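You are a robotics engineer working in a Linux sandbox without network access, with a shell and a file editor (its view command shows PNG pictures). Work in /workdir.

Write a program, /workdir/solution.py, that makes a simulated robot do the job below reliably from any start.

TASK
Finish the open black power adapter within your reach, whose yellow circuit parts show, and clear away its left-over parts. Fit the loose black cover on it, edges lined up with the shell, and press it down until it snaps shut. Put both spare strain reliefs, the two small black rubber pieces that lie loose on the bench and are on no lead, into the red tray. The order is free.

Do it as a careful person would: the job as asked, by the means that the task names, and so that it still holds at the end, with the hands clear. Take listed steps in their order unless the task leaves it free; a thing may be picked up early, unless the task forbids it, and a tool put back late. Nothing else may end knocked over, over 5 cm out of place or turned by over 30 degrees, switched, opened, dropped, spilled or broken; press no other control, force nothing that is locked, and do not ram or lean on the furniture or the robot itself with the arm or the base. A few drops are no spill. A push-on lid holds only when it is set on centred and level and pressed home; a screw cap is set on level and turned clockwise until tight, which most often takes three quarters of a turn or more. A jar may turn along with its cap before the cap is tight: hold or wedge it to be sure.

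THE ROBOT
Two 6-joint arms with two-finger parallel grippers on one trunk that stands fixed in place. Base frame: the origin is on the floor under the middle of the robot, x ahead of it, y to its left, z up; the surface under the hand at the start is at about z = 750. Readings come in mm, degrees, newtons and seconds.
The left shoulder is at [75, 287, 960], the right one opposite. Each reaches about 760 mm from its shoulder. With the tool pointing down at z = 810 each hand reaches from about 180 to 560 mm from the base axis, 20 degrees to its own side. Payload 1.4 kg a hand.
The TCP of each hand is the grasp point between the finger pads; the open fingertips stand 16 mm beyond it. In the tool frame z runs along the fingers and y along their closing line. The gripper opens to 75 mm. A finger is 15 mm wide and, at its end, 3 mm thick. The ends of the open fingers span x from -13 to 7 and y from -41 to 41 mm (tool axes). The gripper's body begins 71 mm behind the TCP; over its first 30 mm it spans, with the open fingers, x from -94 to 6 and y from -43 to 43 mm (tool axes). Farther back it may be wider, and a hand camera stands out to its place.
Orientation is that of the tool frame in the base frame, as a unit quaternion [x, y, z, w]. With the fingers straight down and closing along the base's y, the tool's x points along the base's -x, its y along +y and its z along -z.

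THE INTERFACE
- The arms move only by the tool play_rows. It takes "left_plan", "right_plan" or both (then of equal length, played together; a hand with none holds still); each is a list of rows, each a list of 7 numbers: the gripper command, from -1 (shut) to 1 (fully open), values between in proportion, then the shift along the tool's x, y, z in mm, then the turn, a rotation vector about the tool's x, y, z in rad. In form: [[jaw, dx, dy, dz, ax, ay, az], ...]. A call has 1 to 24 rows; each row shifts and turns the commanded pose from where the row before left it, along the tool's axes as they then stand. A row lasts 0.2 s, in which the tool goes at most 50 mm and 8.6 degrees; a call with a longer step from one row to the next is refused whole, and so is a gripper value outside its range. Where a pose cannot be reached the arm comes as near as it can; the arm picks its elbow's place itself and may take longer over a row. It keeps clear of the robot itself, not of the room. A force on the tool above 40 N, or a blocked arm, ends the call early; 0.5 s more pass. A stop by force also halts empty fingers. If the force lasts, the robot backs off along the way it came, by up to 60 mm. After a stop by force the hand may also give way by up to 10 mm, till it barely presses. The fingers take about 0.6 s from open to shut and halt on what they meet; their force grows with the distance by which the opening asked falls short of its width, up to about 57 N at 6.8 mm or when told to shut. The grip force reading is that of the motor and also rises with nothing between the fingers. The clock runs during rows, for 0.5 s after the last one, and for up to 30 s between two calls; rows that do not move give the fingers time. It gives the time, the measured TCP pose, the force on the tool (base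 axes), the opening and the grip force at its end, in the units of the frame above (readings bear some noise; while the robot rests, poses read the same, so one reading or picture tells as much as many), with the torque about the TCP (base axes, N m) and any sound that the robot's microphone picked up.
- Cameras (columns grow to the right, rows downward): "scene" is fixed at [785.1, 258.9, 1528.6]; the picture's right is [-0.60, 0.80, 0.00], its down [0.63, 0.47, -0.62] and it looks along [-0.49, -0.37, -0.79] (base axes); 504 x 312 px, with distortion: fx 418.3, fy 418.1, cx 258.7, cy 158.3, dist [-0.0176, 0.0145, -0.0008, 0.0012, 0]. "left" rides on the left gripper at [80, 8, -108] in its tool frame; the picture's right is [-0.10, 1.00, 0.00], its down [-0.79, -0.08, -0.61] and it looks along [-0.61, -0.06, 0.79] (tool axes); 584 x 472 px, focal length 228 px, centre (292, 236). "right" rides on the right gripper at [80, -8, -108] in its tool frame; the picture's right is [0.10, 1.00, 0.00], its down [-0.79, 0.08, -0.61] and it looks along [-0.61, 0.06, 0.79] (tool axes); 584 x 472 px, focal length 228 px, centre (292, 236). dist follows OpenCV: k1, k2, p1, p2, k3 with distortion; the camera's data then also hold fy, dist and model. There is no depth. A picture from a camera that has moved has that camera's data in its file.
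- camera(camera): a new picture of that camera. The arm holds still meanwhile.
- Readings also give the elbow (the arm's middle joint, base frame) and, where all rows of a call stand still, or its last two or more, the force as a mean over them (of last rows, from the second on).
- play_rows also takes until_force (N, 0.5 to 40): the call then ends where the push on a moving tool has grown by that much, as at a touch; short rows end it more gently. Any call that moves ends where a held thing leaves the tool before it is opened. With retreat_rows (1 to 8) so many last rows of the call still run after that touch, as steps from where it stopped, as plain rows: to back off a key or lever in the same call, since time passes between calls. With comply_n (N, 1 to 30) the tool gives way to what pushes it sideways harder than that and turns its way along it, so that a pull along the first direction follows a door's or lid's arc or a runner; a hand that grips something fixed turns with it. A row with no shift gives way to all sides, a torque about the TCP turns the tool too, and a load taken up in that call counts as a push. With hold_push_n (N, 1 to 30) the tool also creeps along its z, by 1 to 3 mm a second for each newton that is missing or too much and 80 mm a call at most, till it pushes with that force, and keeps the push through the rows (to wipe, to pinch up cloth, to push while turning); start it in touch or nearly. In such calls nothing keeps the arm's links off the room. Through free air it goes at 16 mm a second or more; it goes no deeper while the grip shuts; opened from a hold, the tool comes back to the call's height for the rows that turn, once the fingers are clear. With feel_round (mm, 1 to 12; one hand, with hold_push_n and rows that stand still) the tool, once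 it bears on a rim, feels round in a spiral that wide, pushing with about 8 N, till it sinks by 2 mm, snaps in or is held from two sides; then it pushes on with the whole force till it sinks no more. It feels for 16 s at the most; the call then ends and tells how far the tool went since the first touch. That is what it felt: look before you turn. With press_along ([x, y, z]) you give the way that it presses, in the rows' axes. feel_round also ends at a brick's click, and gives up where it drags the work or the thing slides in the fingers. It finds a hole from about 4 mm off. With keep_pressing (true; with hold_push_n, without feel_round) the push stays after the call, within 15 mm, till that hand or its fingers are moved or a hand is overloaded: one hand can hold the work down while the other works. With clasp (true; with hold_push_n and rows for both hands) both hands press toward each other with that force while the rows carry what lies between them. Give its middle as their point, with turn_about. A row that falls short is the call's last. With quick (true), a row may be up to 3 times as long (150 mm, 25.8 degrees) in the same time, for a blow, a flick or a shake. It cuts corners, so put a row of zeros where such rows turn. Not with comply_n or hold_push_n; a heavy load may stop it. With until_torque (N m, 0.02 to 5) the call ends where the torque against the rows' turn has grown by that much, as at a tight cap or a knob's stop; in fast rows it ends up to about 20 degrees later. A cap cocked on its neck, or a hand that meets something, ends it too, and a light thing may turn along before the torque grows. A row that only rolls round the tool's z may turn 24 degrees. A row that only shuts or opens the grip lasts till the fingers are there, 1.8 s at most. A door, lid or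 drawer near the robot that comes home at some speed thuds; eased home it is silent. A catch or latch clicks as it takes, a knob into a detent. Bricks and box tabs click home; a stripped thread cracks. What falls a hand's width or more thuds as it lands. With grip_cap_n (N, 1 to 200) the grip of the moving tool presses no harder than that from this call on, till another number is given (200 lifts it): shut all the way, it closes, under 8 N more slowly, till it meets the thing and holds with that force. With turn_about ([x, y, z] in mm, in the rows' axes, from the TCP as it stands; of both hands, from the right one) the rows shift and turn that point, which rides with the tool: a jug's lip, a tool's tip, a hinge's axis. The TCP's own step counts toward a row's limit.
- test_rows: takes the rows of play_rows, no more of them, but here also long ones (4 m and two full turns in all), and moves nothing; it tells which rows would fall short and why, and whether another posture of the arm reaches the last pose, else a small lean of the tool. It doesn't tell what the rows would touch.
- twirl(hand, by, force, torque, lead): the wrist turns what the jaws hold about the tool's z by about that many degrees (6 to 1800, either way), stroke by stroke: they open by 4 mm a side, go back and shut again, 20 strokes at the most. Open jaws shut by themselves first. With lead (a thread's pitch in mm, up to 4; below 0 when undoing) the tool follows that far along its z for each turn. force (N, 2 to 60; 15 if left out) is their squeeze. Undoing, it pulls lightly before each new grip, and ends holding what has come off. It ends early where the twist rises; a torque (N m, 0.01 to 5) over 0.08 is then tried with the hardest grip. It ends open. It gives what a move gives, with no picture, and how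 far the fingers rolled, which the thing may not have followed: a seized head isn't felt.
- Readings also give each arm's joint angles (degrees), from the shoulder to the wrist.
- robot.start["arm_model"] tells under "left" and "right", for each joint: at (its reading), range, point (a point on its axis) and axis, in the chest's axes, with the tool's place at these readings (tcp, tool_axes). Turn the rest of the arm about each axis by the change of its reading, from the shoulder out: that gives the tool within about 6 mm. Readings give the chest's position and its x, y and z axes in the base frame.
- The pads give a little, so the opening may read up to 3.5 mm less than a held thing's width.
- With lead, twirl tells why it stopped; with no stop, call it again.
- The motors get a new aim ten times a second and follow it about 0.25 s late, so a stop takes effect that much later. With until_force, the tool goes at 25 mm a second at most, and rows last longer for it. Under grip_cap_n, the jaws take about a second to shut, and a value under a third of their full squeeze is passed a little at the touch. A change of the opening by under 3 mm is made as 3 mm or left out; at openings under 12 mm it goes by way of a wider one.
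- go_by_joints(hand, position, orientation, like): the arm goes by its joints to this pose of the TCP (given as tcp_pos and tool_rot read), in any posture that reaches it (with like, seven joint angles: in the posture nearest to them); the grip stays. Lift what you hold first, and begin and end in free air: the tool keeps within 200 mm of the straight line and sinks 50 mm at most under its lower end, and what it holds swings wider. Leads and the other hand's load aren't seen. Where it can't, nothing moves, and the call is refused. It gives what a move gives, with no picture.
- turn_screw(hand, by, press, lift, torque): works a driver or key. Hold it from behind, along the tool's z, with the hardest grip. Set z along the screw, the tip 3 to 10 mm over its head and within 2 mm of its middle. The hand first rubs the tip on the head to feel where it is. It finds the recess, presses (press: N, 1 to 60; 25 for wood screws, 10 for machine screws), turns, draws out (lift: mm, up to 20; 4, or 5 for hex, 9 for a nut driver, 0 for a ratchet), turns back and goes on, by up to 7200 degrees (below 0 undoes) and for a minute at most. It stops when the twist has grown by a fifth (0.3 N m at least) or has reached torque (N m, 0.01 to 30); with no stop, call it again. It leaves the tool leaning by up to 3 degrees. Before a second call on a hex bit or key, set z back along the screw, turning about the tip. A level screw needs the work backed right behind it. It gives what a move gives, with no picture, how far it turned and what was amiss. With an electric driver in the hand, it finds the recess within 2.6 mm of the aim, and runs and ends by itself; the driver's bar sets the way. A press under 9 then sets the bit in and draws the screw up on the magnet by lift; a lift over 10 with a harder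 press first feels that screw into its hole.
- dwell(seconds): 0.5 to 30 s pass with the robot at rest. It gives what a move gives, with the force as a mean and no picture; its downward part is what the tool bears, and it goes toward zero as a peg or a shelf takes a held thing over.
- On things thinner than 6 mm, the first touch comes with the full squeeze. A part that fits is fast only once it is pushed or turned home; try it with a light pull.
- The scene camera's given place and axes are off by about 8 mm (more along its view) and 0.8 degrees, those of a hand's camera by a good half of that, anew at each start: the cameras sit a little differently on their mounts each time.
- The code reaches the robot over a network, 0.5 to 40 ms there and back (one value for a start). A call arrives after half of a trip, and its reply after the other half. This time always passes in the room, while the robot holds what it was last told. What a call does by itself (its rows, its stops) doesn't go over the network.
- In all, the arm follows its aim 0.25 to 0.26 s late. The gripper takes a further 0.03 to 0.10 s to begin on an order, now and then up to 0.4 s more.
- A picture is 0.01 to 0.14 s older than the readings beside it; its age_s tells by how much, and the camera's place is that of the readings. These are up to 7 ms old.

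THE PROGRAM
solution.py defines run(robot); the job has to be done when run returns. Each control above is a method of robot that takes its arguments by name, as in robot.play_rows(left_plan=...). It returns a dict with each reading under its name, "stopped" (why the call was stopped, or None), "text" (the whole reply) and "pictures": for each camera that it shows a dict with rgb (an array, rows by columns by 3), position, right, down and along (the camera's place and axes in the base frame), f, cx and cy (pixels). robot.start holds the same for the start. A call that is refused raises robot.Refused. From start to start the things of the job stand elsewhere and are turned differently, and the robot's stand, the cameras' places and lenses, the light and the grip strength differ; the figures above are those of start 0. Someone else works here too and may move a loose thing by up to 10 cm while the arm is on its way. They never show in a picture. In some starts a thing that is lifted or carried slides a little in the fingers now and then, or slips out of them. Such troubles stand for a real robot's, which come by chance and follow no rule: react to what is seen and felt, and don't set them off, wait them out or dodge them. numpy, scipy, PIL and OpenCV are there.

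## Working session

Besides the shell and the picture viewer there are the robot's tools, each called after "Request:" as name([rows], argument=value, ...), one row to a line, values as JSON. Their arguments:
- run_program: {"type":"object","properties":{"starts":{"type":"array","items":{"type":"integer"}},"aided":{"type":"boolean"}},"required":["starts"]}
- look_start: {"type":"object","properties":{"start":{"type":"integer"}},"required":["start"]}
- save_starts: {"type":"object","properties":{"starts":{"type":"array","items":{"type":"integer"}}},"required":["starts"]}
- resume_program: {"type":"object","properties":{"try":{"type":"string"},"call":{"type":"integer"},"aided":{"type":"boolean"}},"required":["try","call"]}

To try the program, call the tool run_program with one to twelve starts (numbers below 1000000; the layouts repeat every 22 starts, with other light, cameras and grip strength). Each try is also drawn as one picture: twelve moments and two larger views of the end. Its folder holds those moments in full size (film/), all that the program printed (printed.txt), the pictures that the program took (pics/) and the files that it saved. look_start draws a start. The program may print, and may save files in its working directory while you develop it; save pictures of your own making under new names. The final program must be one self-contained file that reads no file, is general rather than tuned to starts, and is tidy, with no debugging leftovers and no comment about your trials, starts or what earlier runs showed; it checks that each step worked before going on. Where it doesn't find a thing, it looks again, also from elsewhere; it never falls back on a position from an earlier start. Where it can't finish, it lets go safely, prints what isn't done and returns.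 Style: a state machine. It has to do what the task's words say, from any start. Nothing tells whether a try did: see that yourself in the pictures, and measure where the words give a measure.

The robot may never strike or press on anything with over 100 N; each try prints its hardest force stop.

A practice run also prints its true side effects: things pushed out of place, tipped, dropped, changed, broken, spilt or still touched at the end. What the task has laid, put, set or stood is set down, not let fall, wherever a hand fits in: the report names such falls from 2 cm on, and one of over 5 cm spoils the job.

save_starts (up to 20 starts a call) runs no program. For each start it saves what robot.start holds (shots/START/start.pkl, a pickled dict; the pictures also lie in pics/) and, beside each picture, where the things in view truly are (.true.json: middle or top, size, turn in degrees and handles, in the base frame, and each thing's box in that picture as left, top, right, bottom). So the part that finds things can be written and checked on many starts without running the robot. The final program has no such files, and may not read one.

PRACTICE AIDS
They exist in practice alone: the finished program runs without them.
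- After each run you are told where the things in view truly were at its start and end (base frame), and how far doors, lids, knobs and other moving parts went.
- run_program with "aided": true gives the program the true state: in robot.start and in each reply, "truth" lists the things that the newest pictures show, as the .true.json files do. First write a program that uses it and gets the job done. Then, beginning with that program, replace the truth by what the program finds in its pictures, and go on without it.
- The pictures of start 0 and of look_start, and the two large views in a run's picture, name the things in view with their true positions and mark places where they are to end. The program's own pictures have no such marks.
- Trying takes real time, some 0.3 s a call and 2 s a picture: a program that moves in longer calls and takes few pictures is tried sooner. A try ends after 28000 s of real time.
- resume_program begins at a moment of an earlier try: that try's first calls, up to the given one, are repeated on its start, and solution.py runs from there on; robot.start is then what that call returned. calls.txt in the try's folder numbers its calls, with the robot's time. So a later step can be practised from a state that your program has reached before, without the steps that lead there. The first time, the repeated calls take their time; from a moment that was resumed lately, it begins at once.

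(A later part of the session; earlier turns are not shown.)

View /workdir/view/m.png

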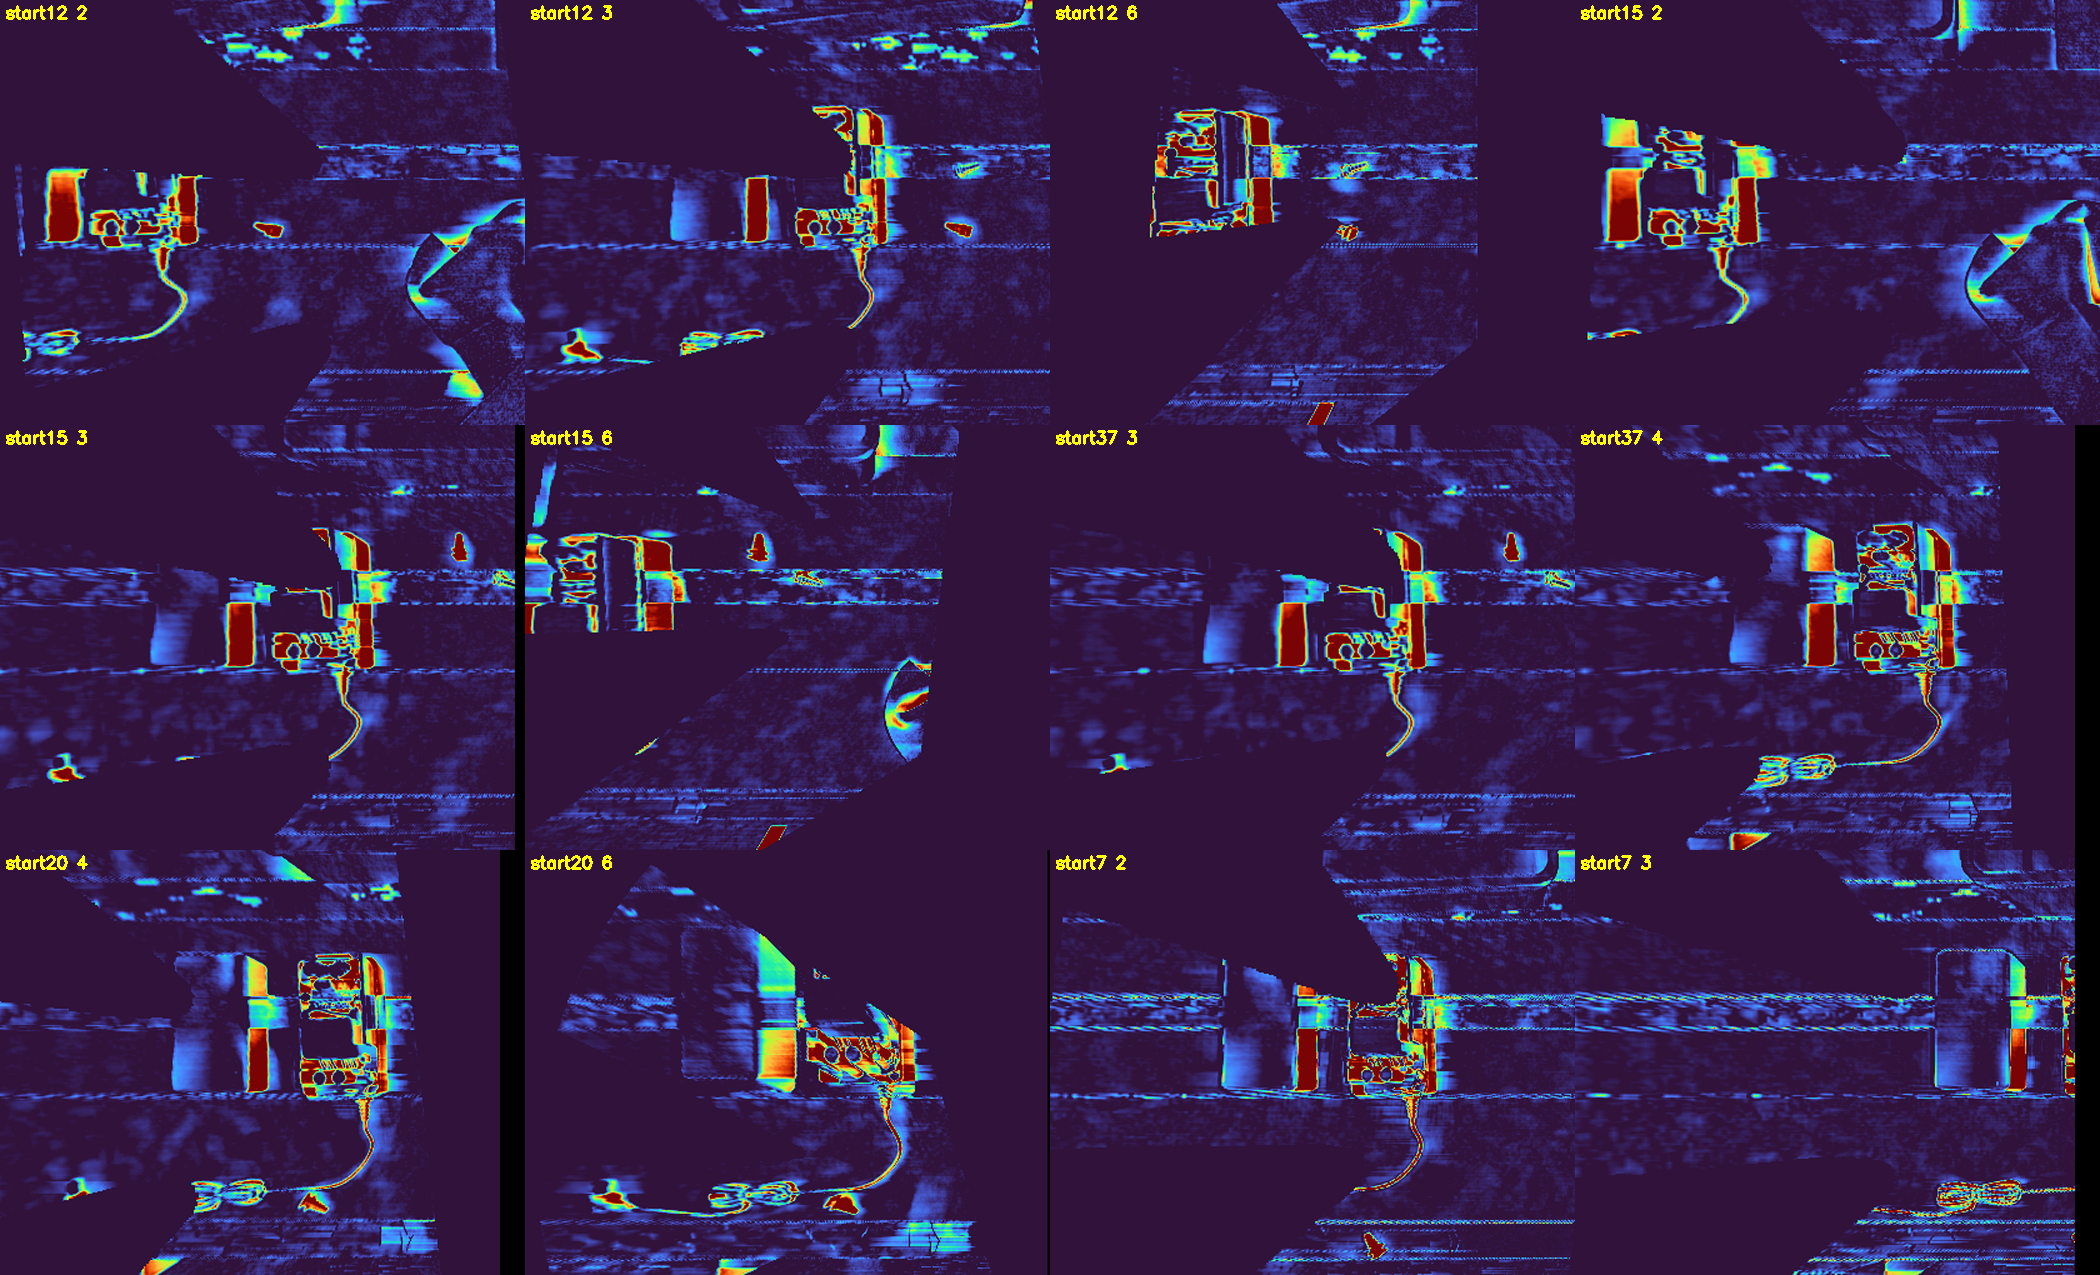

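```bash
cd /workdir; ls; ls src dev; wc -l src/*.py; cat src/a_base.py
```

```text
__pycache__
dev
pics
runs
shots
solution.py
src
start0
view
dev:
__pycache__
an1.py
an2.py
an3.py
an4.py
an5.py
an6.py
an7.py
an8.py
build.sh
cal1.pkl
cal1.py
cal2.pkl
cal2.py
cal3.py
cal4.pkl
cal4.py
cmdtrack.py
kin.py
lead.py
lead2.py
lib0.py
logtail.py
main.py
mont.py
off.py
plot.py
rect.py
show.py
src_old1
starts.pkl
t1.py
t10.py
t11.py
t12.py
t13.py
t14.py
t15.py
t16.py
t17.py
t18.py
t19.py
t2.py
t3.py
t4.py
t5.py
t6.py
t7.py
t8.py
t9.py
v13.pkl
v14.pkl
vis.py
x1.py
x10.py
x11.py
x12.py
x13.py
x14.py
x15.py
x2.py
x3.py
x4.py
x5.py
x6.py
x7.py
x8.py
x9.py
xlib.py

src:
a_base.py
b_vision.py
c_arm.py
d_things.py
  138 src/a_base.py
  331 src/b_vision.py
  233 src/c_arm.py
  113 src/d_things.py
  815 total
"""Close the open power adapter and put both spare strain reliefs into the red tray.

All geometry is reckoned in the bench frame: x runs across the bench, away from
the robot, from the middle of the groove; y runs along the bench, from straight
ahead of the robot; z is the height over the floor. Lengths are in mm and angles in degrees.

The arms' readings are some way off the truth, so every picture is first placed
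by the bench's long edges, and the fingertips in it tell where the hand is.
"""
import cv2
import numpy as np
from numpy.linalg import inv, norm
from scipy.spatial.transform import Rotation


# ---------------------------------------------------------------- geometry

def frame(rotation, position):
    pose = np.eye(4)
    pose[:3, :3] = rotation
    pose[:3, 3] = position
    return pose


def turn(rotvec):
    return Rotation.from_rotvec(rotvec, degrees=True).as_matrix()


def flat(x, y, z, yaw):
    """A level pose."""
    return frame(turn([0, 0, yaw]), [x, y, z])


def apply(pose, points):
    return np.asarray(points, float) @ pose[:3, :3].T + pose[:3, 3]


def nudged(pose, step):
    """The pose shifted by step[:3] and turned about its origin by step[3:]."""
    return frame(turn(step[3:]) @ pose[:3, :3], pose[:3, 3] + step[:3])


def raised(pose, height):
    return frame(pose[:3, :3], pose[:3, 3] + [0, 0, height])


def backed(pose, distance):
    """A tool pose drawn back along the fingers."""
    return frame(pose[:3, :3], pose[:3, 3] - distance * pose[:3, 2])


def between(a, b):
    """The step that nudges pose a into pose b."""
    rotation = Rotation.from_matrix(b[:3, :3] @ a[:3, :3].T)
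    return np.r_[b[:3, 3] - a[:3, 3], rotation.as_rotvec(degrees=True)]


def yaw_of(pose):
    return np.degrees(np.arctan2(pose[1, 0], pose[0, 0]))


def tilt_of(pose):
    return np.degrees(np.arccos(min(abs(pose[2, 2]), 1.0)))


def wrapped(angle, period=360):
    return (angle + period / 2) % period - period / 2


def pointing(yaw, lean=0.0, roll=0.0):
    """Tool axes: fingers down, the camera looking toward yaw, the tips leant that way."""
    return turn([0, 0, yaw]) @ turn([roll, 0, 0]) @ turn([0, -lean, 0]) @ np.diag([-1.0, 1, -1])


def rounded_box(length, width, radius, rings):
    """Points of a box with round corners; rings are (height, inset) pairs."""
    points = []
    for height, inset in rings:
        for quarter, (sx, sy) in enumerate(((1, 1), (-1, 1), (-1, -1), (1, -1))):
            angle = np.linspace(0, np.pi / 2, 7) + quarter * np.pi / 2
            points.append(np.c_[sx * (length / 2 - radius) + (radius - inset) * np.cos(angle),
                                sy * (width / 2 - radius) + (radius - inset) * np.sin(angle),
                                np.full(7, height)])
    return np.vstack(points)


def box(xs, ys, zs):
    return np.array([(x, y, z) for x in xs for y in ys for z in zs], float)


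# ------------------------------------------------------------ known shapes

BENCH_Z, BOARD_Z, GROOVE_Z = 750.0, 756.0, 749.0
BENCH_EDGE, TRIM_EDGE, BOARDS_NEAR, GROOVE_HALF, BOARDS_FAR = -200.0, -170.5, -66.0, 13.2, 74.2
# The long edges of the wood: x, z and the side on which the wood lies.
BENCH_LINES = np.array([(TRIM_EDGE, BENCH_Z - 0.6, 1), (BOARDS_NEAR, BOARD_Z - 0.6, 1),
                        (-GROOVE_HALF, BOARD_Z, -1), (GROOVE_HALF, BOARD_Z, 1),
                        (BOARDS_FAR, BOARD_Z, -1)])

BOARD_COLOUR = np.array([190.0, 143, 82])

CASE_LENGTH, CASE_WIDTH = 104.0, 58.0
COVER_HEIGHT, SHELL_HEIGHT, PARTS_HEIGHT = 19.0, 17.0, 33.0
COVER = rounded_box(CASE_LENGTH, CASE_WIDTH, 6.0, [(0, 0), (15.3, 0), (17.2, 0.5), (18.6, 1.9), (19.1, 3.8)])
SHELL = rounded_box(CASE_LENGTH, CASE_WIDTH, 6.2, [(0, 2.4), (0.3, 1.2), (1.2, 0.3), (2.4, 0), (SHELL_HEIGHT, 0)])
LIP = box([1.9 - CASE_LENGTH / 2], range(-9, 20), [18.3])      # the inner edge of the shell's lip, at the lead's end
OPEN_ADAPTER = rounded_box(CASE_LENGTH, CASE_WIDTH, 6, [(0, 0), (PARTS_HEIGHT, 0)])

TRANSFORMER, LEAD_EXIT = (-8.0, 2.0), -17.0      # in the shell, whose x points away from the lead

TRAY_RIM_Z, TRAY_FLOOR_Z = 800.0, 752.5
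TRAY = rounded_box(200, 150, 12, [(0, 12), (47, 4), (47, 0), (50, 0)])

FULL_OPENING, TIP_Z = 75.0, 16.0


def fingertip(opening, side):
    """The last 14 mm of a finger, in the tool frame."""
    return np.vstack([box((6, -4.6 - 0.8 * back), side * (opening / 2 + np.array([0, 2.6 + 0.18 * back])),
                          [TIP_Z - back]) for back in (0, 14)])


def hand_parts(opening):
    """Convex parts that together enclose the hand, in the tool frame."""
    parts = [box((8, -94), (-opening / 2 - 30, opening / 2 + 30), (-66, -140)),
             box((8, -94), (-50, 50), (-68, -140))]
    for side in (1, -1):
        root = box((6, -75), side * (opening / 2 + np.array([0, 28])), [-66])
        parts.append(np.vstack([fingertip(opening, side), root]))
    return parts


def surface_height(x):
    x = np.asarray(x, float)
    height = np.where((x > BOARDS_NEAR) & (x < BOARDS_FAR), BOARD_Z, BENCH_Z)
    return np.where(abs(x) < GROOVE_HALF, GROOVE_Z, height)
```

```bash
cd /workdir; cat src/b_vision.py
```

```text
# ---------------------------------------------------------------- pictures

def sample(image, pixels):
    pixels = np.asarray(pixels, np.float32)
    grid = pixels.reshape(-1, pixels.shape[-2], 2)
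    values = cv2.remap(image, grid[..., 0], grid[..., 1], cv2.INTER_LINEAR, borderMode=cv2.BORDER_REPLICATE)
    return values.reshape(pixels.shape[:-1] + image.shape[2:])


def disk(size):
    return cv2.getStructuringElement(cv2.MORPH_ELLIPSE, (size, size))


def ramp(value, low, high):
    return np.clip((value - low) / (high - low), 0, 1)


def woodiness(rgb):
    r, g, b = np.moveaxis(rgb, -1, 0) + 1
    hue = (g - b) / np.maximum(r - b, 1)
    return ramp((r - b) / (r + b), 0.06, 0.14) * ramp(hue, 0.2, 0.3) * ramp(hue, 0.95, 0.85) * ramp(r, 50, 70)


class View:
    """A picture, the pose of its camera, and the pixels that the hand hides."""

    def __init__(self, picture):
        self.rgb = picture["rgb"].astype(np.float32)
        r, g, b = np.moveaxis(self.rgb, -1, 0)
        self.warmth = r - b
        # Low on black things alone, also where they shine.
        self.lightness = 0.65 * (r + np.maximum(r - b, 0) + np.maximum(2 * g - r - b, 0))
        self.focal = picture["f"]
        self.centre = np.array([picture["cx"], picture["cy"]]) - 0.5
        axes = np.array([picture["right"], picture["down"], picture["along"]], float).T
        self.pose = frame(Rotation.from_matrix(axes).as_matrix(), picture["position"])
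        self.hidden = np.zeros(r.shape, np.uint8)
        self.gain = np.ones(3, np.float32)
        self.placed = False

    @property
    def middle(self):
        """The y along the bench about which the camera sees it."""
        eye, axis = self.pose[:3, 3], self.pose[:3, 2]
        return np.clip(eye[1] + axis[1] * (eye[2] - BOARD_Z) / max(-axis[2], 0.5), -150, 150)

    def balance(self):
        """Find the gains that give the boards their usual colour."""
        spots = box((-55, -40, -25, 25, 45, 65), self.middle + np.arange(-300, 300, 10), [BOARD_Z])
        pixels = self.project(spots)
        colours = sample(self.rgb, pixels)[self.shows(pixels)]
        colours = colours[woodiness(colours) > 0.5]
        if len(colours) > 20:
            self.gain = np.float32(BOARD_COLOUR / np.median(colours, axis=0))

    def project(self, points, pose=None):
        pose = self.pose if pose is None else pose
        local = (points - pose[:3, 3]) @ pose[:3, :3]
        return self.focal * local[..., :2] / np.maximum(local[..., 2:], 1.0) + self.centre

    def rays(self, pixels):
        return np.c_[(pixels - self.centre) / self.focal, np.ones(len(pixels))] @ self.pose[:3, :3].T

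    def silhouette(self, points, margin=0):
        """Mask of a convex thing, grown by margin pixels."""
        mask = np.zeros_like(self.hidden)
        pixels = np.clip(self.project(points), -5000, 5000)
        cv2.fillConvexPoly(mask, cv2.convexHull(np.round(pixels).astype(np.int32)), 1)
        return cv2.dilate(mask, disk(2 * margin + 1)) if margin else mask

    def shows(self, pixels, also_hidden=0):
        rows, columns = self.hidden.shape
        u, v = np.moveaxis(np.round(np.clip(pixels, -9, 9999)).astype(int), -1, 0)
        inside = (u > 2) & (u < columns - 3) & (v > 2) & (v < rows - 3)
        hidden = self.hidden | also_hidden
        return inside & (hidden[np.clip(v, 0, rows - 1), np.clip(u, 0, columns - 1)] == 0)

    def downward_pixels(self):
        """A thin grid of the free pixels that look down, and their rays."""
        rows, columns = self.hidden.shape
        pixels = np.mgrid[6:columns:7, 6:rows:6].reshape(2, -1).T
        rays = self.rays(pixels)
        keep = self.shows(pixels) & (rays[:, 2] < -0.3 * norm(rays, axis=1))
        return pixels[keep], rays[keep]


class TopView:
    """A picture redrawn on a level plane, one pixel a mm; rows run along x."""

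    def __init__(self, view, height, xs=(-220, 220), ys=(-400, 330)):
        self.origin = np.array([xs[0], ys[0]])
        self.x, self.y = np.mgrid[xs[0]:xs[1], ys[0]:ys[1]]
        points = np.dstack([self.x, self.y, np.broadcast_to(height, self.x.shape)])
        self.pixels = view.project(points)
        rays = points - view.pose[:3, 3]
        self.valid = view.shows(self.pixels) & (rays[..., 2] < -0.3 * norm(rays, axis=2))
        self.rgb = sample(view.rgb, self.pixels) * view.gain

    def blobs(self, mask):
        """The points (x, y) of each connected part of the mask, the largest first."""
        count, labels = cv2.connectedComponents((mask & self.valid).astype(np.uint8))
        cells = np.argwhere(labels)
        owner = labels[cells[:, 0], cells[:, 1]]
        return sorted((cells[owner == k] + self.origin for k in range(1, count)), key=len, reverse=True)


# ----------------------------------------------------------- model fitting

GLOW = 0.2      # pixels by which a bright ground eats into a dark thing


def search(score, spread, rounds=10, count=250):
    """The step, of about that spread, with the highest score (cross-entropy method)."""
    random = np.random.default_rng(0)
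    spread = np.asarray(spread, float)
    mean, shape = np.zeros(len(spread)), np.eye(len(spread))
    for _ in range(rounds):
        trials = random.multivariate_normal(mean, shape, count)
        best = trials[np.argsort(-score(trials * spread))[:count // 10]]
        shape = 0.7 * (best - mean).T @ (best - mean) / len(best) + 0.15 * shape
        mean = best.mean(axis=0)
    return mean * spread


def robust_fit(residuals, step, spread, scale):
    """Gauss-Newton on residuals in pixels, with a prior of that spread about zero."""
    free = np.flatnonzero(spread)
    prior = (1.5 / np.asarray(spread, float)[free]) ** 2
    step = np.array(step, float)
    for _ in range(4):
        error = residuals(step)
        slope = np.stack([residuals(step + 1e-3 * np.eye(len(step))[k]) - error for k in free], axis=1) / 1e-3
        weighted = slope.T / (1 + (error / scale) ** 2) ** 2
        step[free] -= np.linalg.solve(weighted @ slope + np.diag(prior), weighted @ error + prior * step[free])
    return step


def steepest_rise(image, pixels, normals, reach):
    """Where the image rises most along each normal, and by how much."""
    if not len(pixels):
        return pixels, np.zeros(0)
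    offsets = np.arange(-reach - 1.5, reach + 1.6, 0.5)
    lines = pixels[:, None] + offsets[:, None] * normals[:, None]
    across = (normals[:, ::-1] * [-1, 1])[:, None]
    profile = sum(sample(image, lines + k * across) for k in (-1, 0, 1)) / 3
    rise, offsets = profile[:, 4:] - profile[:, :-4], offsets[3:-3]
    peak = np.argmax(rise[:, 1:-1] * (1 - 0.3 * (offsets / reach) ** 2), axis=1)
    before, top, after = (rise[np.arange(len(peak)), peak + k] for k in range(3))
    shift = offsets[peak] + 0.5 * np.clip(0.5 * (before - after) / np.minimum(before - 2 * top + after, -1e-6), -1, 1)
    return pixels + shift[:, None] * normals, top


def outline(view, shape, pose, spacing=1.5):
    """Points of a convex shape that lie on its outline in the view, and the outward normals."""
    pixels = view.project(apply(pose, shape))
    first = cv2.convexHull(pixels.astype(np.float32), returnPoints=False)[:, 0]
    second = np.roll(first, -1)
    sides = pixels[second] - pixels[first]
    ends = np.r_[0, np.cumsum(norm(sides, axis=1))]
    places = np.arange(0, ends[-1], max(spacing, ends[-1] / 400))
    side = np.searchsorted(ends, places, "right") - 1
    length = np.diff(ends)[side, None]
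    share = (places - ends[side])[:, None] / length
    normals = sides[side, ::-1] * [1, -1] / length
    normals *= np.sign(np.sum(normals * (pixels[first[side]] - pixels.mean(axis=0))))
    return shape[first[side]] * (1 - share) + shape[second[side]] * share, normals


def align_outline(view, image, points, normals, pose, spread):
    """Coarse: the pose near the given one at which the image is brighter just outside the outline."""
    soft = cv2.GaussianBlur(image, (0, 0), 1.2)
    arms = points @ pose[:3, :3].T

    def contrast(steps):
        pixels = view.project(arms @ turn(steps[:, 3:]).transpose(0, 2, 1) + pose[:3, 3] + steps[:, None, :3])
        rise = sample(soft, pixels + 2 * normals) - sample(soft, pixels - 2 * normals)
        return np.clip(rise, -30, 70).mean(axis=1)

    return nudged(pose, search(contrast, spread))


def line_normals(view, points, along, toward):
    """The pixels of points on lines that run along one direction, and their normals toward another."""
    pixels = view.project(points)
    normals = (view.project(points + along) - pixels)[:, ::-1] * [-1, 1]
    normals /= norm(normals, axis=1)[:, None] + 1e-9
    return pixels, normals * np.sign(np.sum(normals * (view.project(points + toward) - pixels), axis=1))[:, None]


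def fit_shape(view, shape, pose, spread, coarse=None, hidden=0, image=None, inner=None):
    """Fit a dark convex thing by its outline, and by inner edges (points and normals) if there are any.

    Gives its pose and the share of its visible outline that lies on an edge.
    """
    image = view.lightness if image is None else image

    def visible_outline(at):
        points, normals = outline(view, shape, at)
        seen = view.shows(view.project(apply(at, points)), hidden)
        if inner is None:
            return points[seen], normals[seen]
        return np.vstack([points[seen], inner[0]]), np.vstack([normals[seen], inner[1]])

    if len(visible_outline(pose)[0]) < 12:
        return pose, 0.0
    if coarse is not None:
        pose = align_outline(view, image, *visible_outline(pose), pose, coarse)
    step = np.zeros(6)
    for reach in (4, 2.5, 2):
        points, normals = visible_outline(nudged(pose, step))
        edges, rise = steepest_rise(image, view.project(apply(nudged(pose, step), points)), normals, reach)
        clear = rise > 18
        if clear.sum() < 12:
            return pose, 0.0

        def residuals(trial):
            pixels = view.project(apply(nudged(pose, trial), points[clear]))
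            return np.sum((pixels - edges[clear]) * normals[clear], axis=1) - GLOW

        step = robust_fit(residuals, step, spread, reach / 2.5)
    return nudged(pose, step), np.sum(abs(residuals(step)) < 1) / len(points)


# --------------------------------------------------------------- the bench

def wood_layout(x):
    """Weights for where the bench shows wood and where it does not."""
    return 1.0 * ((x > TRIM_EDGE) & (x < BOARDS_FAR)) - 2.5 * (abs(x) < GROOVE_HALF)


def bench_match(view, yaw):
    """How well the wood in a view fits a bench turned by yaw, and that bench's distance."""
    pixels, rays = view.downward_pixels()
    spots = view.pose[:2, 3] + rays[:, :2] * (BOARD_Z - view.pose[2, 3]) / rays[:, 2:]
    votes = (woodiness(view.rgb[pixels[:, 1], pixels[:, 0]]) - 0.4) * (norm(spots, axis=1) < 800)
    bins = np.arange(-800, 801, 4)
    profile = np.histogram(spots @ turn([0, 0, yaw])[:2, 0], bins, weights=votes)[0]
    match = np.correlate(profile, wood_layout(np.arange(-200, 201, 4)), "same")
    return match.max(), bins[match.argmax()] + 2


def find_bench(scene, hand_views):
    """The bench frame in the base frame, roughly, from pictures placed in the base frame."""
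    yaw = max(np.arange(-70, 70, 1.0), key=lambda angle: bench_match(scene, angle)[0])
    distance = np.median([bench_match(view, yaw)[1] for view in [scene] + hand_views])
    return flat(distance / np.cos(np.radians(yaw)), 0, 0, yaw)


def align_bench(view, tool, mount, spread):
    """Coarse: the tool pose near the given one at which the wood lies where it should."""
    view.pose = tool @ mount
    pixels, rays = view.downward_pixels()
    votes = woodiness(view.rgb[pixels[:, 1], pixels[:, 0]]) - 0.4
    lever = view.pose[:3, 3] - tool[:3, 3]

    def agreement(steps):
        turns = turn(steps[:, 3:])
        eyes = tool[:3, 3] + steps[:, :3] + turns @ lever
        x = eyes[:, :1] + (BOARD_Z - 2 - eyes[:, 2:]) * (turns[:, 0] @ rays.T) / (turns[:, 2] @ rays.T)
        return wood_layout(x) @ votes - np.sum((steps / np.maximum(spread, 1e-9)) ** 2, axis=1)

    return nudged(tool, search(agreement, spread, rounds=12))


def bench_edges(view, reach):
    """Edge points for the bench's lines: line numbers, model points, pixels, normals; and how many were tried."""
    along = view.middle + 120 * np.sinh(np.linspace(-2, 2, 160))
    lines = np.repeat(np.arange(len(BENCH_LINES)), len(along))
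    x, z, side = BENCH_LINES[lines].T
    points = np.c_[x, np.tile(along, len(BENCH_LINES)), z]
    pixels, normals = line_normals(view, points, [0, 1, 0], side[:, None] * [1, 0, 0])
    seen = view.shows(pixels) & (apply(inv(view.pose), points)[:, 2] > 20)
    # The boards' near edge is marked by their white face, which shows from the front alone.
    seen &= (x != BOARDS_NEAR) | (view.pose[0, 3] < BOARDS_NEAR - 30)
    edges, rise = steepest_rise(view.warmth, pixels[seen], normals[seen], reach)
    clear = rise > 12
    return lines[seen][clear], points[seen][clear], edges[clear], normals[seen][clear], seen.sum()


def fit_bench(view, tool, mount, spread):
    """Fit the tool pose to the bench's edges; gives it and the share of them that agree."""
    step = np.zeros(6)
    for reach in (7, 4, 2, 2):
        view.pose = nudged(tool, step) @ mount
        lines, points, edges, normals, tried = bench_edges(view, reach)
        if len(lines) < 30:
            return tool, 0.0

        def residuals(trial):
            return np.sum((view.project(points, nudged(tool, trial) @ mount) - edges) * normals, axis=1)

        step = robust_fit(residuals, step, spread, reach / 2.5)
    agreeing = np.bincount(lines[abs(residuals(step)) < 0.8], minlength=len(BENCH_LINES))
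    return nudged(tool, step), agreeing.sum() / tried if np.sum(agreeing >= 8) >= 3 else 0.0


def scene_view(picture, bench):
    """A picture of the fixed camera, placed by the bench's edges."""
    view = View(picture)
    lens = np.array([[picture["f"], 0, view.centre[0]], [0, picture["fy"], view.centre[1]], [0, 0, 1]])
    view = View({**picture, "rgb": cv2.undistort(picture["rgb"], lens, np.asarray(picture["dist"], float))})
    spread, fixed = np.array([14, 0, 4, 0.5, 0.5, 0.8]), np.eye(4)
    view.pose = fit_bench(view, align_bench(view, inv(bench) @ view.pose, fixed, spread), fixed, spread)[0]
    view.balance()
    return view


def fit_mount(views, mount, opening):
    """The camera's true pose on the hand, from the fingertips in pictures at that opening."""
    view = views[0]
    # The fingers stay dark in all the pictures while what lies behind them changes.
    image = np.max([other.lightness for other in views], axis=0)
    kept, view.pose = view.pose, mount
    tips = [outline(view, fingertip(opening, side), np.eye(4), 1.0) for side in (1, -1)]
    points, normals = (np.vstack(part) for part in zip(*tips))
    points, normals = points[points[:, 2] > 4], normals[points[:, 2] > 4]
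    spread = np.array([5, 5, 5, 0, 0, 0])
    step = between(np.eye(4), align_outline(view, image, points, normals, np.eye(4), spread))
    for reach in (3, 2):
        edges, rise = steepest_rise(image, view.project(points + step[:3]), normals, reach)

        def residuals(trial):
            return np.sum((view.project(points + trial[:3]) - edges) * normals, axis=1) * (rise > 25)

        step = robust_fit(residuals, step, spread, reach / 2.5)
    good = (abs(residuals(step)) < 1) & (rise > 25)
    view.pose = kept
    support = min(good[points[:, 1] > 0].mean(), good[points[:, 1] < 0].mean())
    return frame(mount[:3, :3], mount[:3, 3] - step[:3]), support
```

```bash
cd /workdir; cat src/c_arm.py; cat src/d_things.py
```

```text
# ---------------------------------------------------------------- the arms

TRAVEL_Z = 870.0      # the hand clears everything on the bench at this height


class Arm:
    """One arm with its hand and camera. Poses given to it are true poses in the bench frame."""

    JOINTS = [0, 1, 3, 4, 5, 6]
    PLAY = np.array([0.17, 0.8, 0.38, 0.38, 0.22, 0.18])     # how far friction holds each joint back
    LEVER = np.array([9.0, 9.0, 5.0, 4.0, 3.0, 1.2])         # mm at the hand per degree
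    STIFFNESS = np.radians([80.0, 80, 80, 10, 10, 10])       # N m per degree
    PARKED = np.array([-5.0, 15, 90, 75, 90, -5])
    ELBOW_BENT = 30.0                                        # beyond this the arm is too nearly straight

    def __init__(self, robot, side):
        self.robot, self.side = robot, side
        start = robot.start
        model = start["arm_model"][side]
        self.zero, self.limits, self.pivots, self.axes = (
            np.array(model[key], float)[self.JOINTS] for key in ("at", "range", "point", "axis"))
        self.axes /= norm(self.axes, axis=1)[:, None]
        self.zero_tool = frame(Rotation.from_matrix(np.transpose(model["tool_axes"])).as_matrix(), model["tcp"])
        self.chest = frame(Rotation.from_matrix(np.transpose(start["chest axes"])).as_matrix(),
                           start["chest position"])
        self.from_base = np.eye(4)
        self.error = np.zeros(6)          # from the pose that is read to the true one
        self.placed = False               # whether a picture has told that error yet
        self.jaw = 1.0
        self.note(start)
        self.aim = self.joints.copy()     # the joint angles that the motors are told
        self.nominal_mount = inv(self.read_pose) @ View(start["pictures"][side]).pose
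        self.mount = self.nominal_mount

    # Kinematics

    def forward(self, joints):
        """The pose that is read at these joint angles, and its slopes by them."""
        link = self.from_base @ self.chest
        pivots, axes = np.zeros((6, 3)), np.zeros((6, 3))
        for k, rotation in enumerate(turn(self.axes * (joints - self.zero)[:, None])):
            pivots[k], axes[k] = apply(link, self.pivots[k]), link[:3, :3] @ self.axes[k]
            link = link @ frame(rotation, self.pivots[k] - rotation @ self.pivots[k])
        pose = link @ self.zero_tool
        return pose, np.vstack([np.radians(np.cross(axes, pose[:3, 3] - pivots)).T, axes.T])

    def inverse(self, pose, joints):
        """Joint angles near the given ones at which that pose is read, and what is left over."""
        weight = np.array([1, 1, 1, 3, 3, 3.0])
        for _ in range(25):
            reached, slopes = self.forward(joints)
            miss, slopes = between(reached, pose) * weight, slopes * weight[:, None]
            if norm(miss) < 0.02:
                break
            step = np.linalg.solve(slopes.T @ slopes + 0.005 * np.eye(6), slopes.T @ miss)
            joints = np.clip(joints + step * min(1, 25 / max(abs(step).max(), 1e-9)), *self.limits.T)
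            joints[2] = max(joints[2], 16.0)
        return joints, norm(miss)

    def to_read(self, pose):
        return nudged(pose, -self.error)

    def joints_for(self, pose, spare=0.0):
        """Joint angles for a true pose, or None where it is not within easy reach."""
        joints, miss = self.inverse(self.to_read(pose), np.array([30.0, 50, 60, 50, 90, 0]))
        margin = np.minimum(joints - self.limits[:, 0], self.limits[:, 1] - joints).min()
        return joints if miss < 0.3 and joints[2] > self.ELBOW_BENT + spare and margin > 3 + spare / 2 else None

    def heading(self, spot):
        """The yaw at which the arm points at a spot."""
        way = np.asarray(spot)[:2] - apply(self.from_base @ self.chest, self.pivots[0])[:2]
        return np.degrees(np.arctan2(way[1], way[0]))

    def vantage(self, spot, distance):
        """A pose within reach, as upright as can be, at which the fingers point at the spot from that far."""
        poses = (backed(frame(pointing(self.heading(spot), lean), spot), distance) for lean in range(0, 45, 4))
        return next((pose for pose in poses if self.joints_for(pose, 5) is not None), None)

    # Readings

    def note(self, reply):
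        self.reply = reply
        joints = np.array(reply[self.side + "_joint angles"], float)[self.JOINTS]
        pose, slopes = self.forward(joints)
        # The angles are read in tenths of a degree; the tool's position is read more finely.
        rest = apply(self.from_base, reply[self.side + "_tcp_pos"]) - pose[:3, 3]
        self.joints = joints + np.linalg.pinv(slopes[:3]) @ rest
        self.read_pose = self.forward(self.joints)[0]
        self.opening = reply[self.side + "_width"]
        self.force = self.from_base[:3, :3] @ reply[self.side + "_ft_force"]

    def use_bench(self, bench):
        self.from_base = inv(bench)
        self.note(self.reply)

    @property
    def pose(self):
        return nudged(self.read_pose, self.error)

    @property
    def touching(self):
        """Whether the hand bears on something below it."""
        return self.force[2] > 3.0

    # Motion

    def play(self, path, still=0, **options):
        """Send the aim through these joint angles; tells whether the arm went the whole way."""
        rows, last = [], self.forward(self.aim)[0]
        for joints in path:
            pose = self.forward(joints)[0]
            rows.append([self.jaw, *map(float, apply(inv(last), pose[:3, 3])),
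                         *map(float, Rotation.from_matrix(last[:3, :3].T @ pose[:3, :3]).as_rotvec())])
            last = pose
        rows += [[self.jaw] + [0.0] * 6] * still
        for first in range(0, len(rows), 24):
            reply = self.robot.play_rows(**{self.side + "_plan": rows[first:first + 24]}, **options)
            self.note(reply)
            if reply["stopped"] or "out of reach" in reply["text"]:
                self.aim = self.joints.copy()
                return False
        if len(path):
            self.aim = path[-1]
        return True

    def path_to(self, goal, pace, straight=True):
        """Joint angles, a row apart, from the present aim to the goal."""
        start, end = self.forward(self.aim)[0], self.forward(goal)[0]
        way = between(start, end)
        swing = 0 if straight else np.max(abs(goal - self.aim) * self.LEVER)
        count = int(max(norm(way[:3]), swing, norm(way[3:]) * 5) / pace) + 1
        path = []
        for share in np.arange(1, count) / count:
            joints = self.aim + share * (goal - self.aim)
            path.append(self.inverse(nudged(start, share * way), joints)[0] if straight else joints)
        return path + [goal]

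    def drive(self, goal, pace, straight=True):
        """Go to these joint angles, aiming each past its goal by what friction will hold it back."""
        return self.play(self.path_to(goal + np.sign(goal - self.joints) * self.PLAY, pace, straight))

    def move(self, pose, pace=20.0):
        """Go to the pose along a straight line."""
        return self.drive(self.inverse(self.to_read(pose), self.joints)[0], pace)

    def travel(self, pose):
        """Go to the pose by the joints, at a safe height."""
        goal = self.joints_for(pose, -8)
        if goal is None:
            return False
        if self.pose[2, 3] < TRAVEL_Z - 10:
            self.rise(TRAVEL_Z - self.pose[2, 3])
        above = self.inverse(self.to_read(raised(pose, max(TRAVEL_Z - pose[2, 3], 0))), goal)[0]
        return self.drive(above, 35.0, straight=False) and (pose[2, 3] >= TRAVEL_Z or self.move(pose))

    def rise(self, height, pace=15.0):
        return self.move(raised(self.pose, height), pace)

    def park(self):
        """Lift the hand and swing it out of the other arm's way."""
        if self.pose[2, 3] < TRAVEL_Z - 10:
            self.rise(TRAVEL_Z - self.pose[2, 3])
        return self.drive(self.PARKED, 45.0, straight=False)

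    def relax(self):
        """Aim at where the arm stands, so that friction alone holds it."""
        return self.play([self.joints])

    def edge_toward(self, pose, least, most=1.0):
        """Move the aim a little toward the pose: by at least so much along x, y and z."""
        miss = between(self.pose, pose)
        step = np.clip(0.7 * miss, -most, most) * [1, 1, 1, 0.2, 0.2, 0.2]
        step[:3] = np.sign(step[:3]) * np.maximum(abs(step[:3]), least)
        return self.play([self.inverse(nudged(self.forward(self.aim)[0], step), self.aim)[0]])

    def creep(self, pose, slack):
        """Come to rest at the pose, within the slack along x, y and z, by steps that are too small to overshoot."""
        def off():
            return abs(between(self.pose, pose)) > np.r_[slack, 0.7, 0.7, 0.7]

        for _ in range(40):
            if not off().any() and self.relax() and not off().any():
                return True
            if not self.edge_toward(pose, off()[:3] * [0.5, 0.4, 1]) or self.touching:
                break
        self.relax()
        return False

    def feel_down(self, pose):
        """Sink toward the pose until the hand bears on something; tells whether it does."""
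        for _ in range(40):
            if self.touching or self.pose[2, 3] < pose[2, 3] + 0.5 or not self.edge_toward(pose, [0, 0, 1.5], 1.5):
                break
        return self.touching

    def push(self, force, joints):
        """From these joint angles, aim each joint as far ahead as it takes to push down with that force."""
        slopes = self.forward(joints)[1][2] / np.radians(1) / 1000
        return self.play(self.path_to(joints - slopes * force / self.STIFFNESS, 8.0, straight=False), still=2)

    def set_opening(self, opening, **options):
        self.jaw = float(np.clip(2 * opening / FULL_OPENING - 1, -1, 1))
        return self.play([], still=3, **options)

    # Sight

    def view_of(self, picture):
        view = View(picture)
        view.pose = self.mount
        for part in hand_parts(self.opening):
            view.hidden |= view.silhouette(part, 3 if self.mount is not self.nominal_mount else 12)
        view.pose = self.from_base @ View(picture).pose
        return view

    def place(self, view):
        """Place a view by the bench's edges, and learn from it how far the readings are off."""
        near, wide = np.array([3, 0, 3, 1, 1, 1.0]), np.array([12, 0, 9, 3, 3, 3.0])
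        fits = [fit_bench(view, self.pose, self.mount, near)] if self.placed else []
        for spread in (near * 1.5, wide):
            if not fits or max(share for _, share in fits) < 0.55:
                fits.append(fit_bench(view, align_bench(view, self.pose, self.mount, spread), self.mount, spread))
        tool, share = max(fits, key=lambda fit: fit[1])
        view.placed = share > 0.35
        if view.placed:
            self.error, self.placed = between(self.read_pose, tool), True
        view.pose = self.pose @ self.mount
        view.balance()
        return view

    def look(self):
        return self.place(self.view_of(self.robot.camera(camera=self.side)["pictures"][self.side]))


# -------------------------------------------------------------- the things

def yellow(rgb):
    r, g, b = np.moveaxis(rgb, -1, 0)
    return (g > 0.85 * r) & (g < 1.2 * r) & (g - b > 0.2 * g) & (g > 110)


def black(rgb):
    r, g, b = np.moveaxis(rgb, -1, 0)
    return (r < 180) & (r - b < 0.2 * r + 8) & (g - (r + b) / 2 < 0.06 * g + 6)


def redness(rgb):
    r, g, b = np.moveaxis(rgb, -1, 0)
    return 255 * ramp((r - np.maximum(1.3 * g, b)) / (r + 20), 0.15, 0.35)


def opened(mask, size):
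    return cv2.morphologyEx(mask.astype(np.uint8), cv2.MORPH_OPEN, disk(size)) > 0


def closed(mask, size):
    return cv2.morphologyEx(mask.astype(np.uint8), cv2.MORPH_CLOSE, disk(size)) > 0


def long_axis(blob):
    """The middle of a blob's least rectangle, the yaw of its long side, and its sides."""
    middle, sides, angle = cv2.minAreaRect(blob.astype(np.float32))
    return np.array(middle), wrapped(angle + 90 * (sides[1] > sides[0]), 180), sorted(sides, reverse=True)


def footprint(pose, points, margin=0.0):
    """Which of the points (x, y) lie on a case at that pose."""
    local = abs((points - pose[:2, 3]) @ pose[:2, :2])
    return (local[..., 0] < CASE_LENGTH / 2 + margin) & (local[..., 1] < CASE_WIDTH / 2 + margin)


def within_reach(spot, bench):
    return norm(apply(bench, [*spot[:2], 0])[:2]) < 780


def shell_clutter(view, shell):
    """Pixels at which the circuit parts, the lead and the boards' white face break the shell's outline."""
    parts = box((-46, 48), (-25, 25), (SHELL_HEIGHT, PARTS_HEIGHT))
    lead = box((-74, -48), LEAD_EXIT + np.array([-6.5, 4.5]), (12, 22))
    face = box([BOARDS_NEAR], shell[1, 3] + np.array([-80, 80]), (BENCH_Z, BOARD_Z))
    return view.silhouette(apply(shell, parts), 1) | view.silhouette(apply(shell, lead), 1) | view.silhouette(face, 3)


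def fit_shell(view, shell, spread, coarse=None, hidden=0):
    """Fit the open shell; spread and coarse are given as x, y, yaw."""
    def level(steps):
        return None if steps is None else [steps[0], steps[1], 0, 0, 0, steps[2]]

    if coarse is not None:
        shell, _ = fit_shape(view, SHELL, shell, level(spread), level(coarse), hidden | shell_clutter(view, shell))
    pixels, normals = line_normals(view, apply(shell, LIP), shell[:3, 1], shell[:3, 0])
    seen = view.shows(pixels, hidden) & (apply(inv(shell), view.pose[:3, 3])[0] < -68)
    return fit_shape(view, SHELL, shell, level(spread), None, hidden | shell_clutter(view, shell),
                     inner=(LIP[seen], normals[seen]))


def find_shell(view, bench):
    """The open adapter's pose, found by its yellow transformer, or None."""
    tops, rims = TopView(view, BOARD_Z + 30), TopView(view, BOARD_Z + 12)
    case = cv2.GaussianBlur(np.float32(woodiness(rims.rgb) < 0.5) * (rims.rgb[..., 0] < 120), (0, 0), 2)
    band = rounded_box(CASE_LENGTH, CASE_WIDTH, 6, [(0, 3)])[:, :2]
    band = np.vstack([band * share + np.roll(band, 1, axis=0) * (1 - share) for share in np.linspace(0, 1, 9)])
    found = []
    for blob in tops.blobs(opened(closed(yellow(tops.rgb), 3), 11)):
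        if not 450 < len(blob) < 2200 or not within_reach(blob.mean(axis=0), bench):
            continue
        poses = [flat(*blob.mean(axis=0), BOARD_Z, yaw) @ flat(-TRANSFORMER[0], -TRANSFORMER[1], 0, 0)
                 for yaw in range(-88, 90, 4)]

        def fit(pose):
            inside, outside = ((band * scale @ pose[:2, :2].T + pose[:2, 3] - rims.origin)[:, ::-1]
                               for scale in (1, [1.25, 1.45]))
            return np.mean(sample(case, inside) - sample(case, outside))

        found.append(fit_shell(view, max(poses, key=fit), [5, 5, 3], [4, 4, 3]))
    return max(found, key=lambda fit: fit[1]) if found else (None, 0.0)


def find_cases(view, bench, shape, shell=None):
    """Smooth black boxes of the adapter's size that lie flat on the bench: poses and supports, the best first."""
    top = TopView(view, BOARD_Z + shape[:, 2].max() - 4)
    mask = black(top.rgb)
    if shell is not None:
        mask &= sample(view.silhouette(apply(shell, OPEN_ADAPTER)), top.pixels) == 0
    found = []
    for blob in top.blobs(opened(closed(mask, 3), 37)):
        middle, yaw, _ = long_axis(blob)
        if 2500 < len(blob) < 14000 and within_reach(middle, bench):
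            ground = surface_height(middle[0] + np.linspace(-30, 30, 7)).max()
            found.append(fit_shape(view, shape, flat(*middle, ground, yaw), [5, 5, 1, 1, 1, 3], [7, 7, 0, 0, 0, 5]))
    return sorted(found, key=lambda fit: -fit[1])


def find_tray(view, bench):
    """The red tray's pose and its support."""
    top = TopView(view, TRAY_RIM_Z, xs=(-220, 400))
    blobs = [blob for blob in top.blobs(closed(redness(top.rgb) > 128, 15))
             if len(blob) > 12000 and within_reach(blob.mean(axis=0), bench)]
    if not blobs:
        return None, 0.0
    middle, yaw, _ = long_axis(blobs[0])
    image = np.float32(255 - redness(view.rgb * view.gain))
    fits = [fit_shape(view, TRAY, flat(*middle, BENCH_Z, yaw + quarter), [9, 9, 3, 0, 0, 5], [14, 14, 0, 0, 0, 7],
                      image=image) for quarter in (0, 90)]
    return max(fits, key=lambda fit: fit[1])
```

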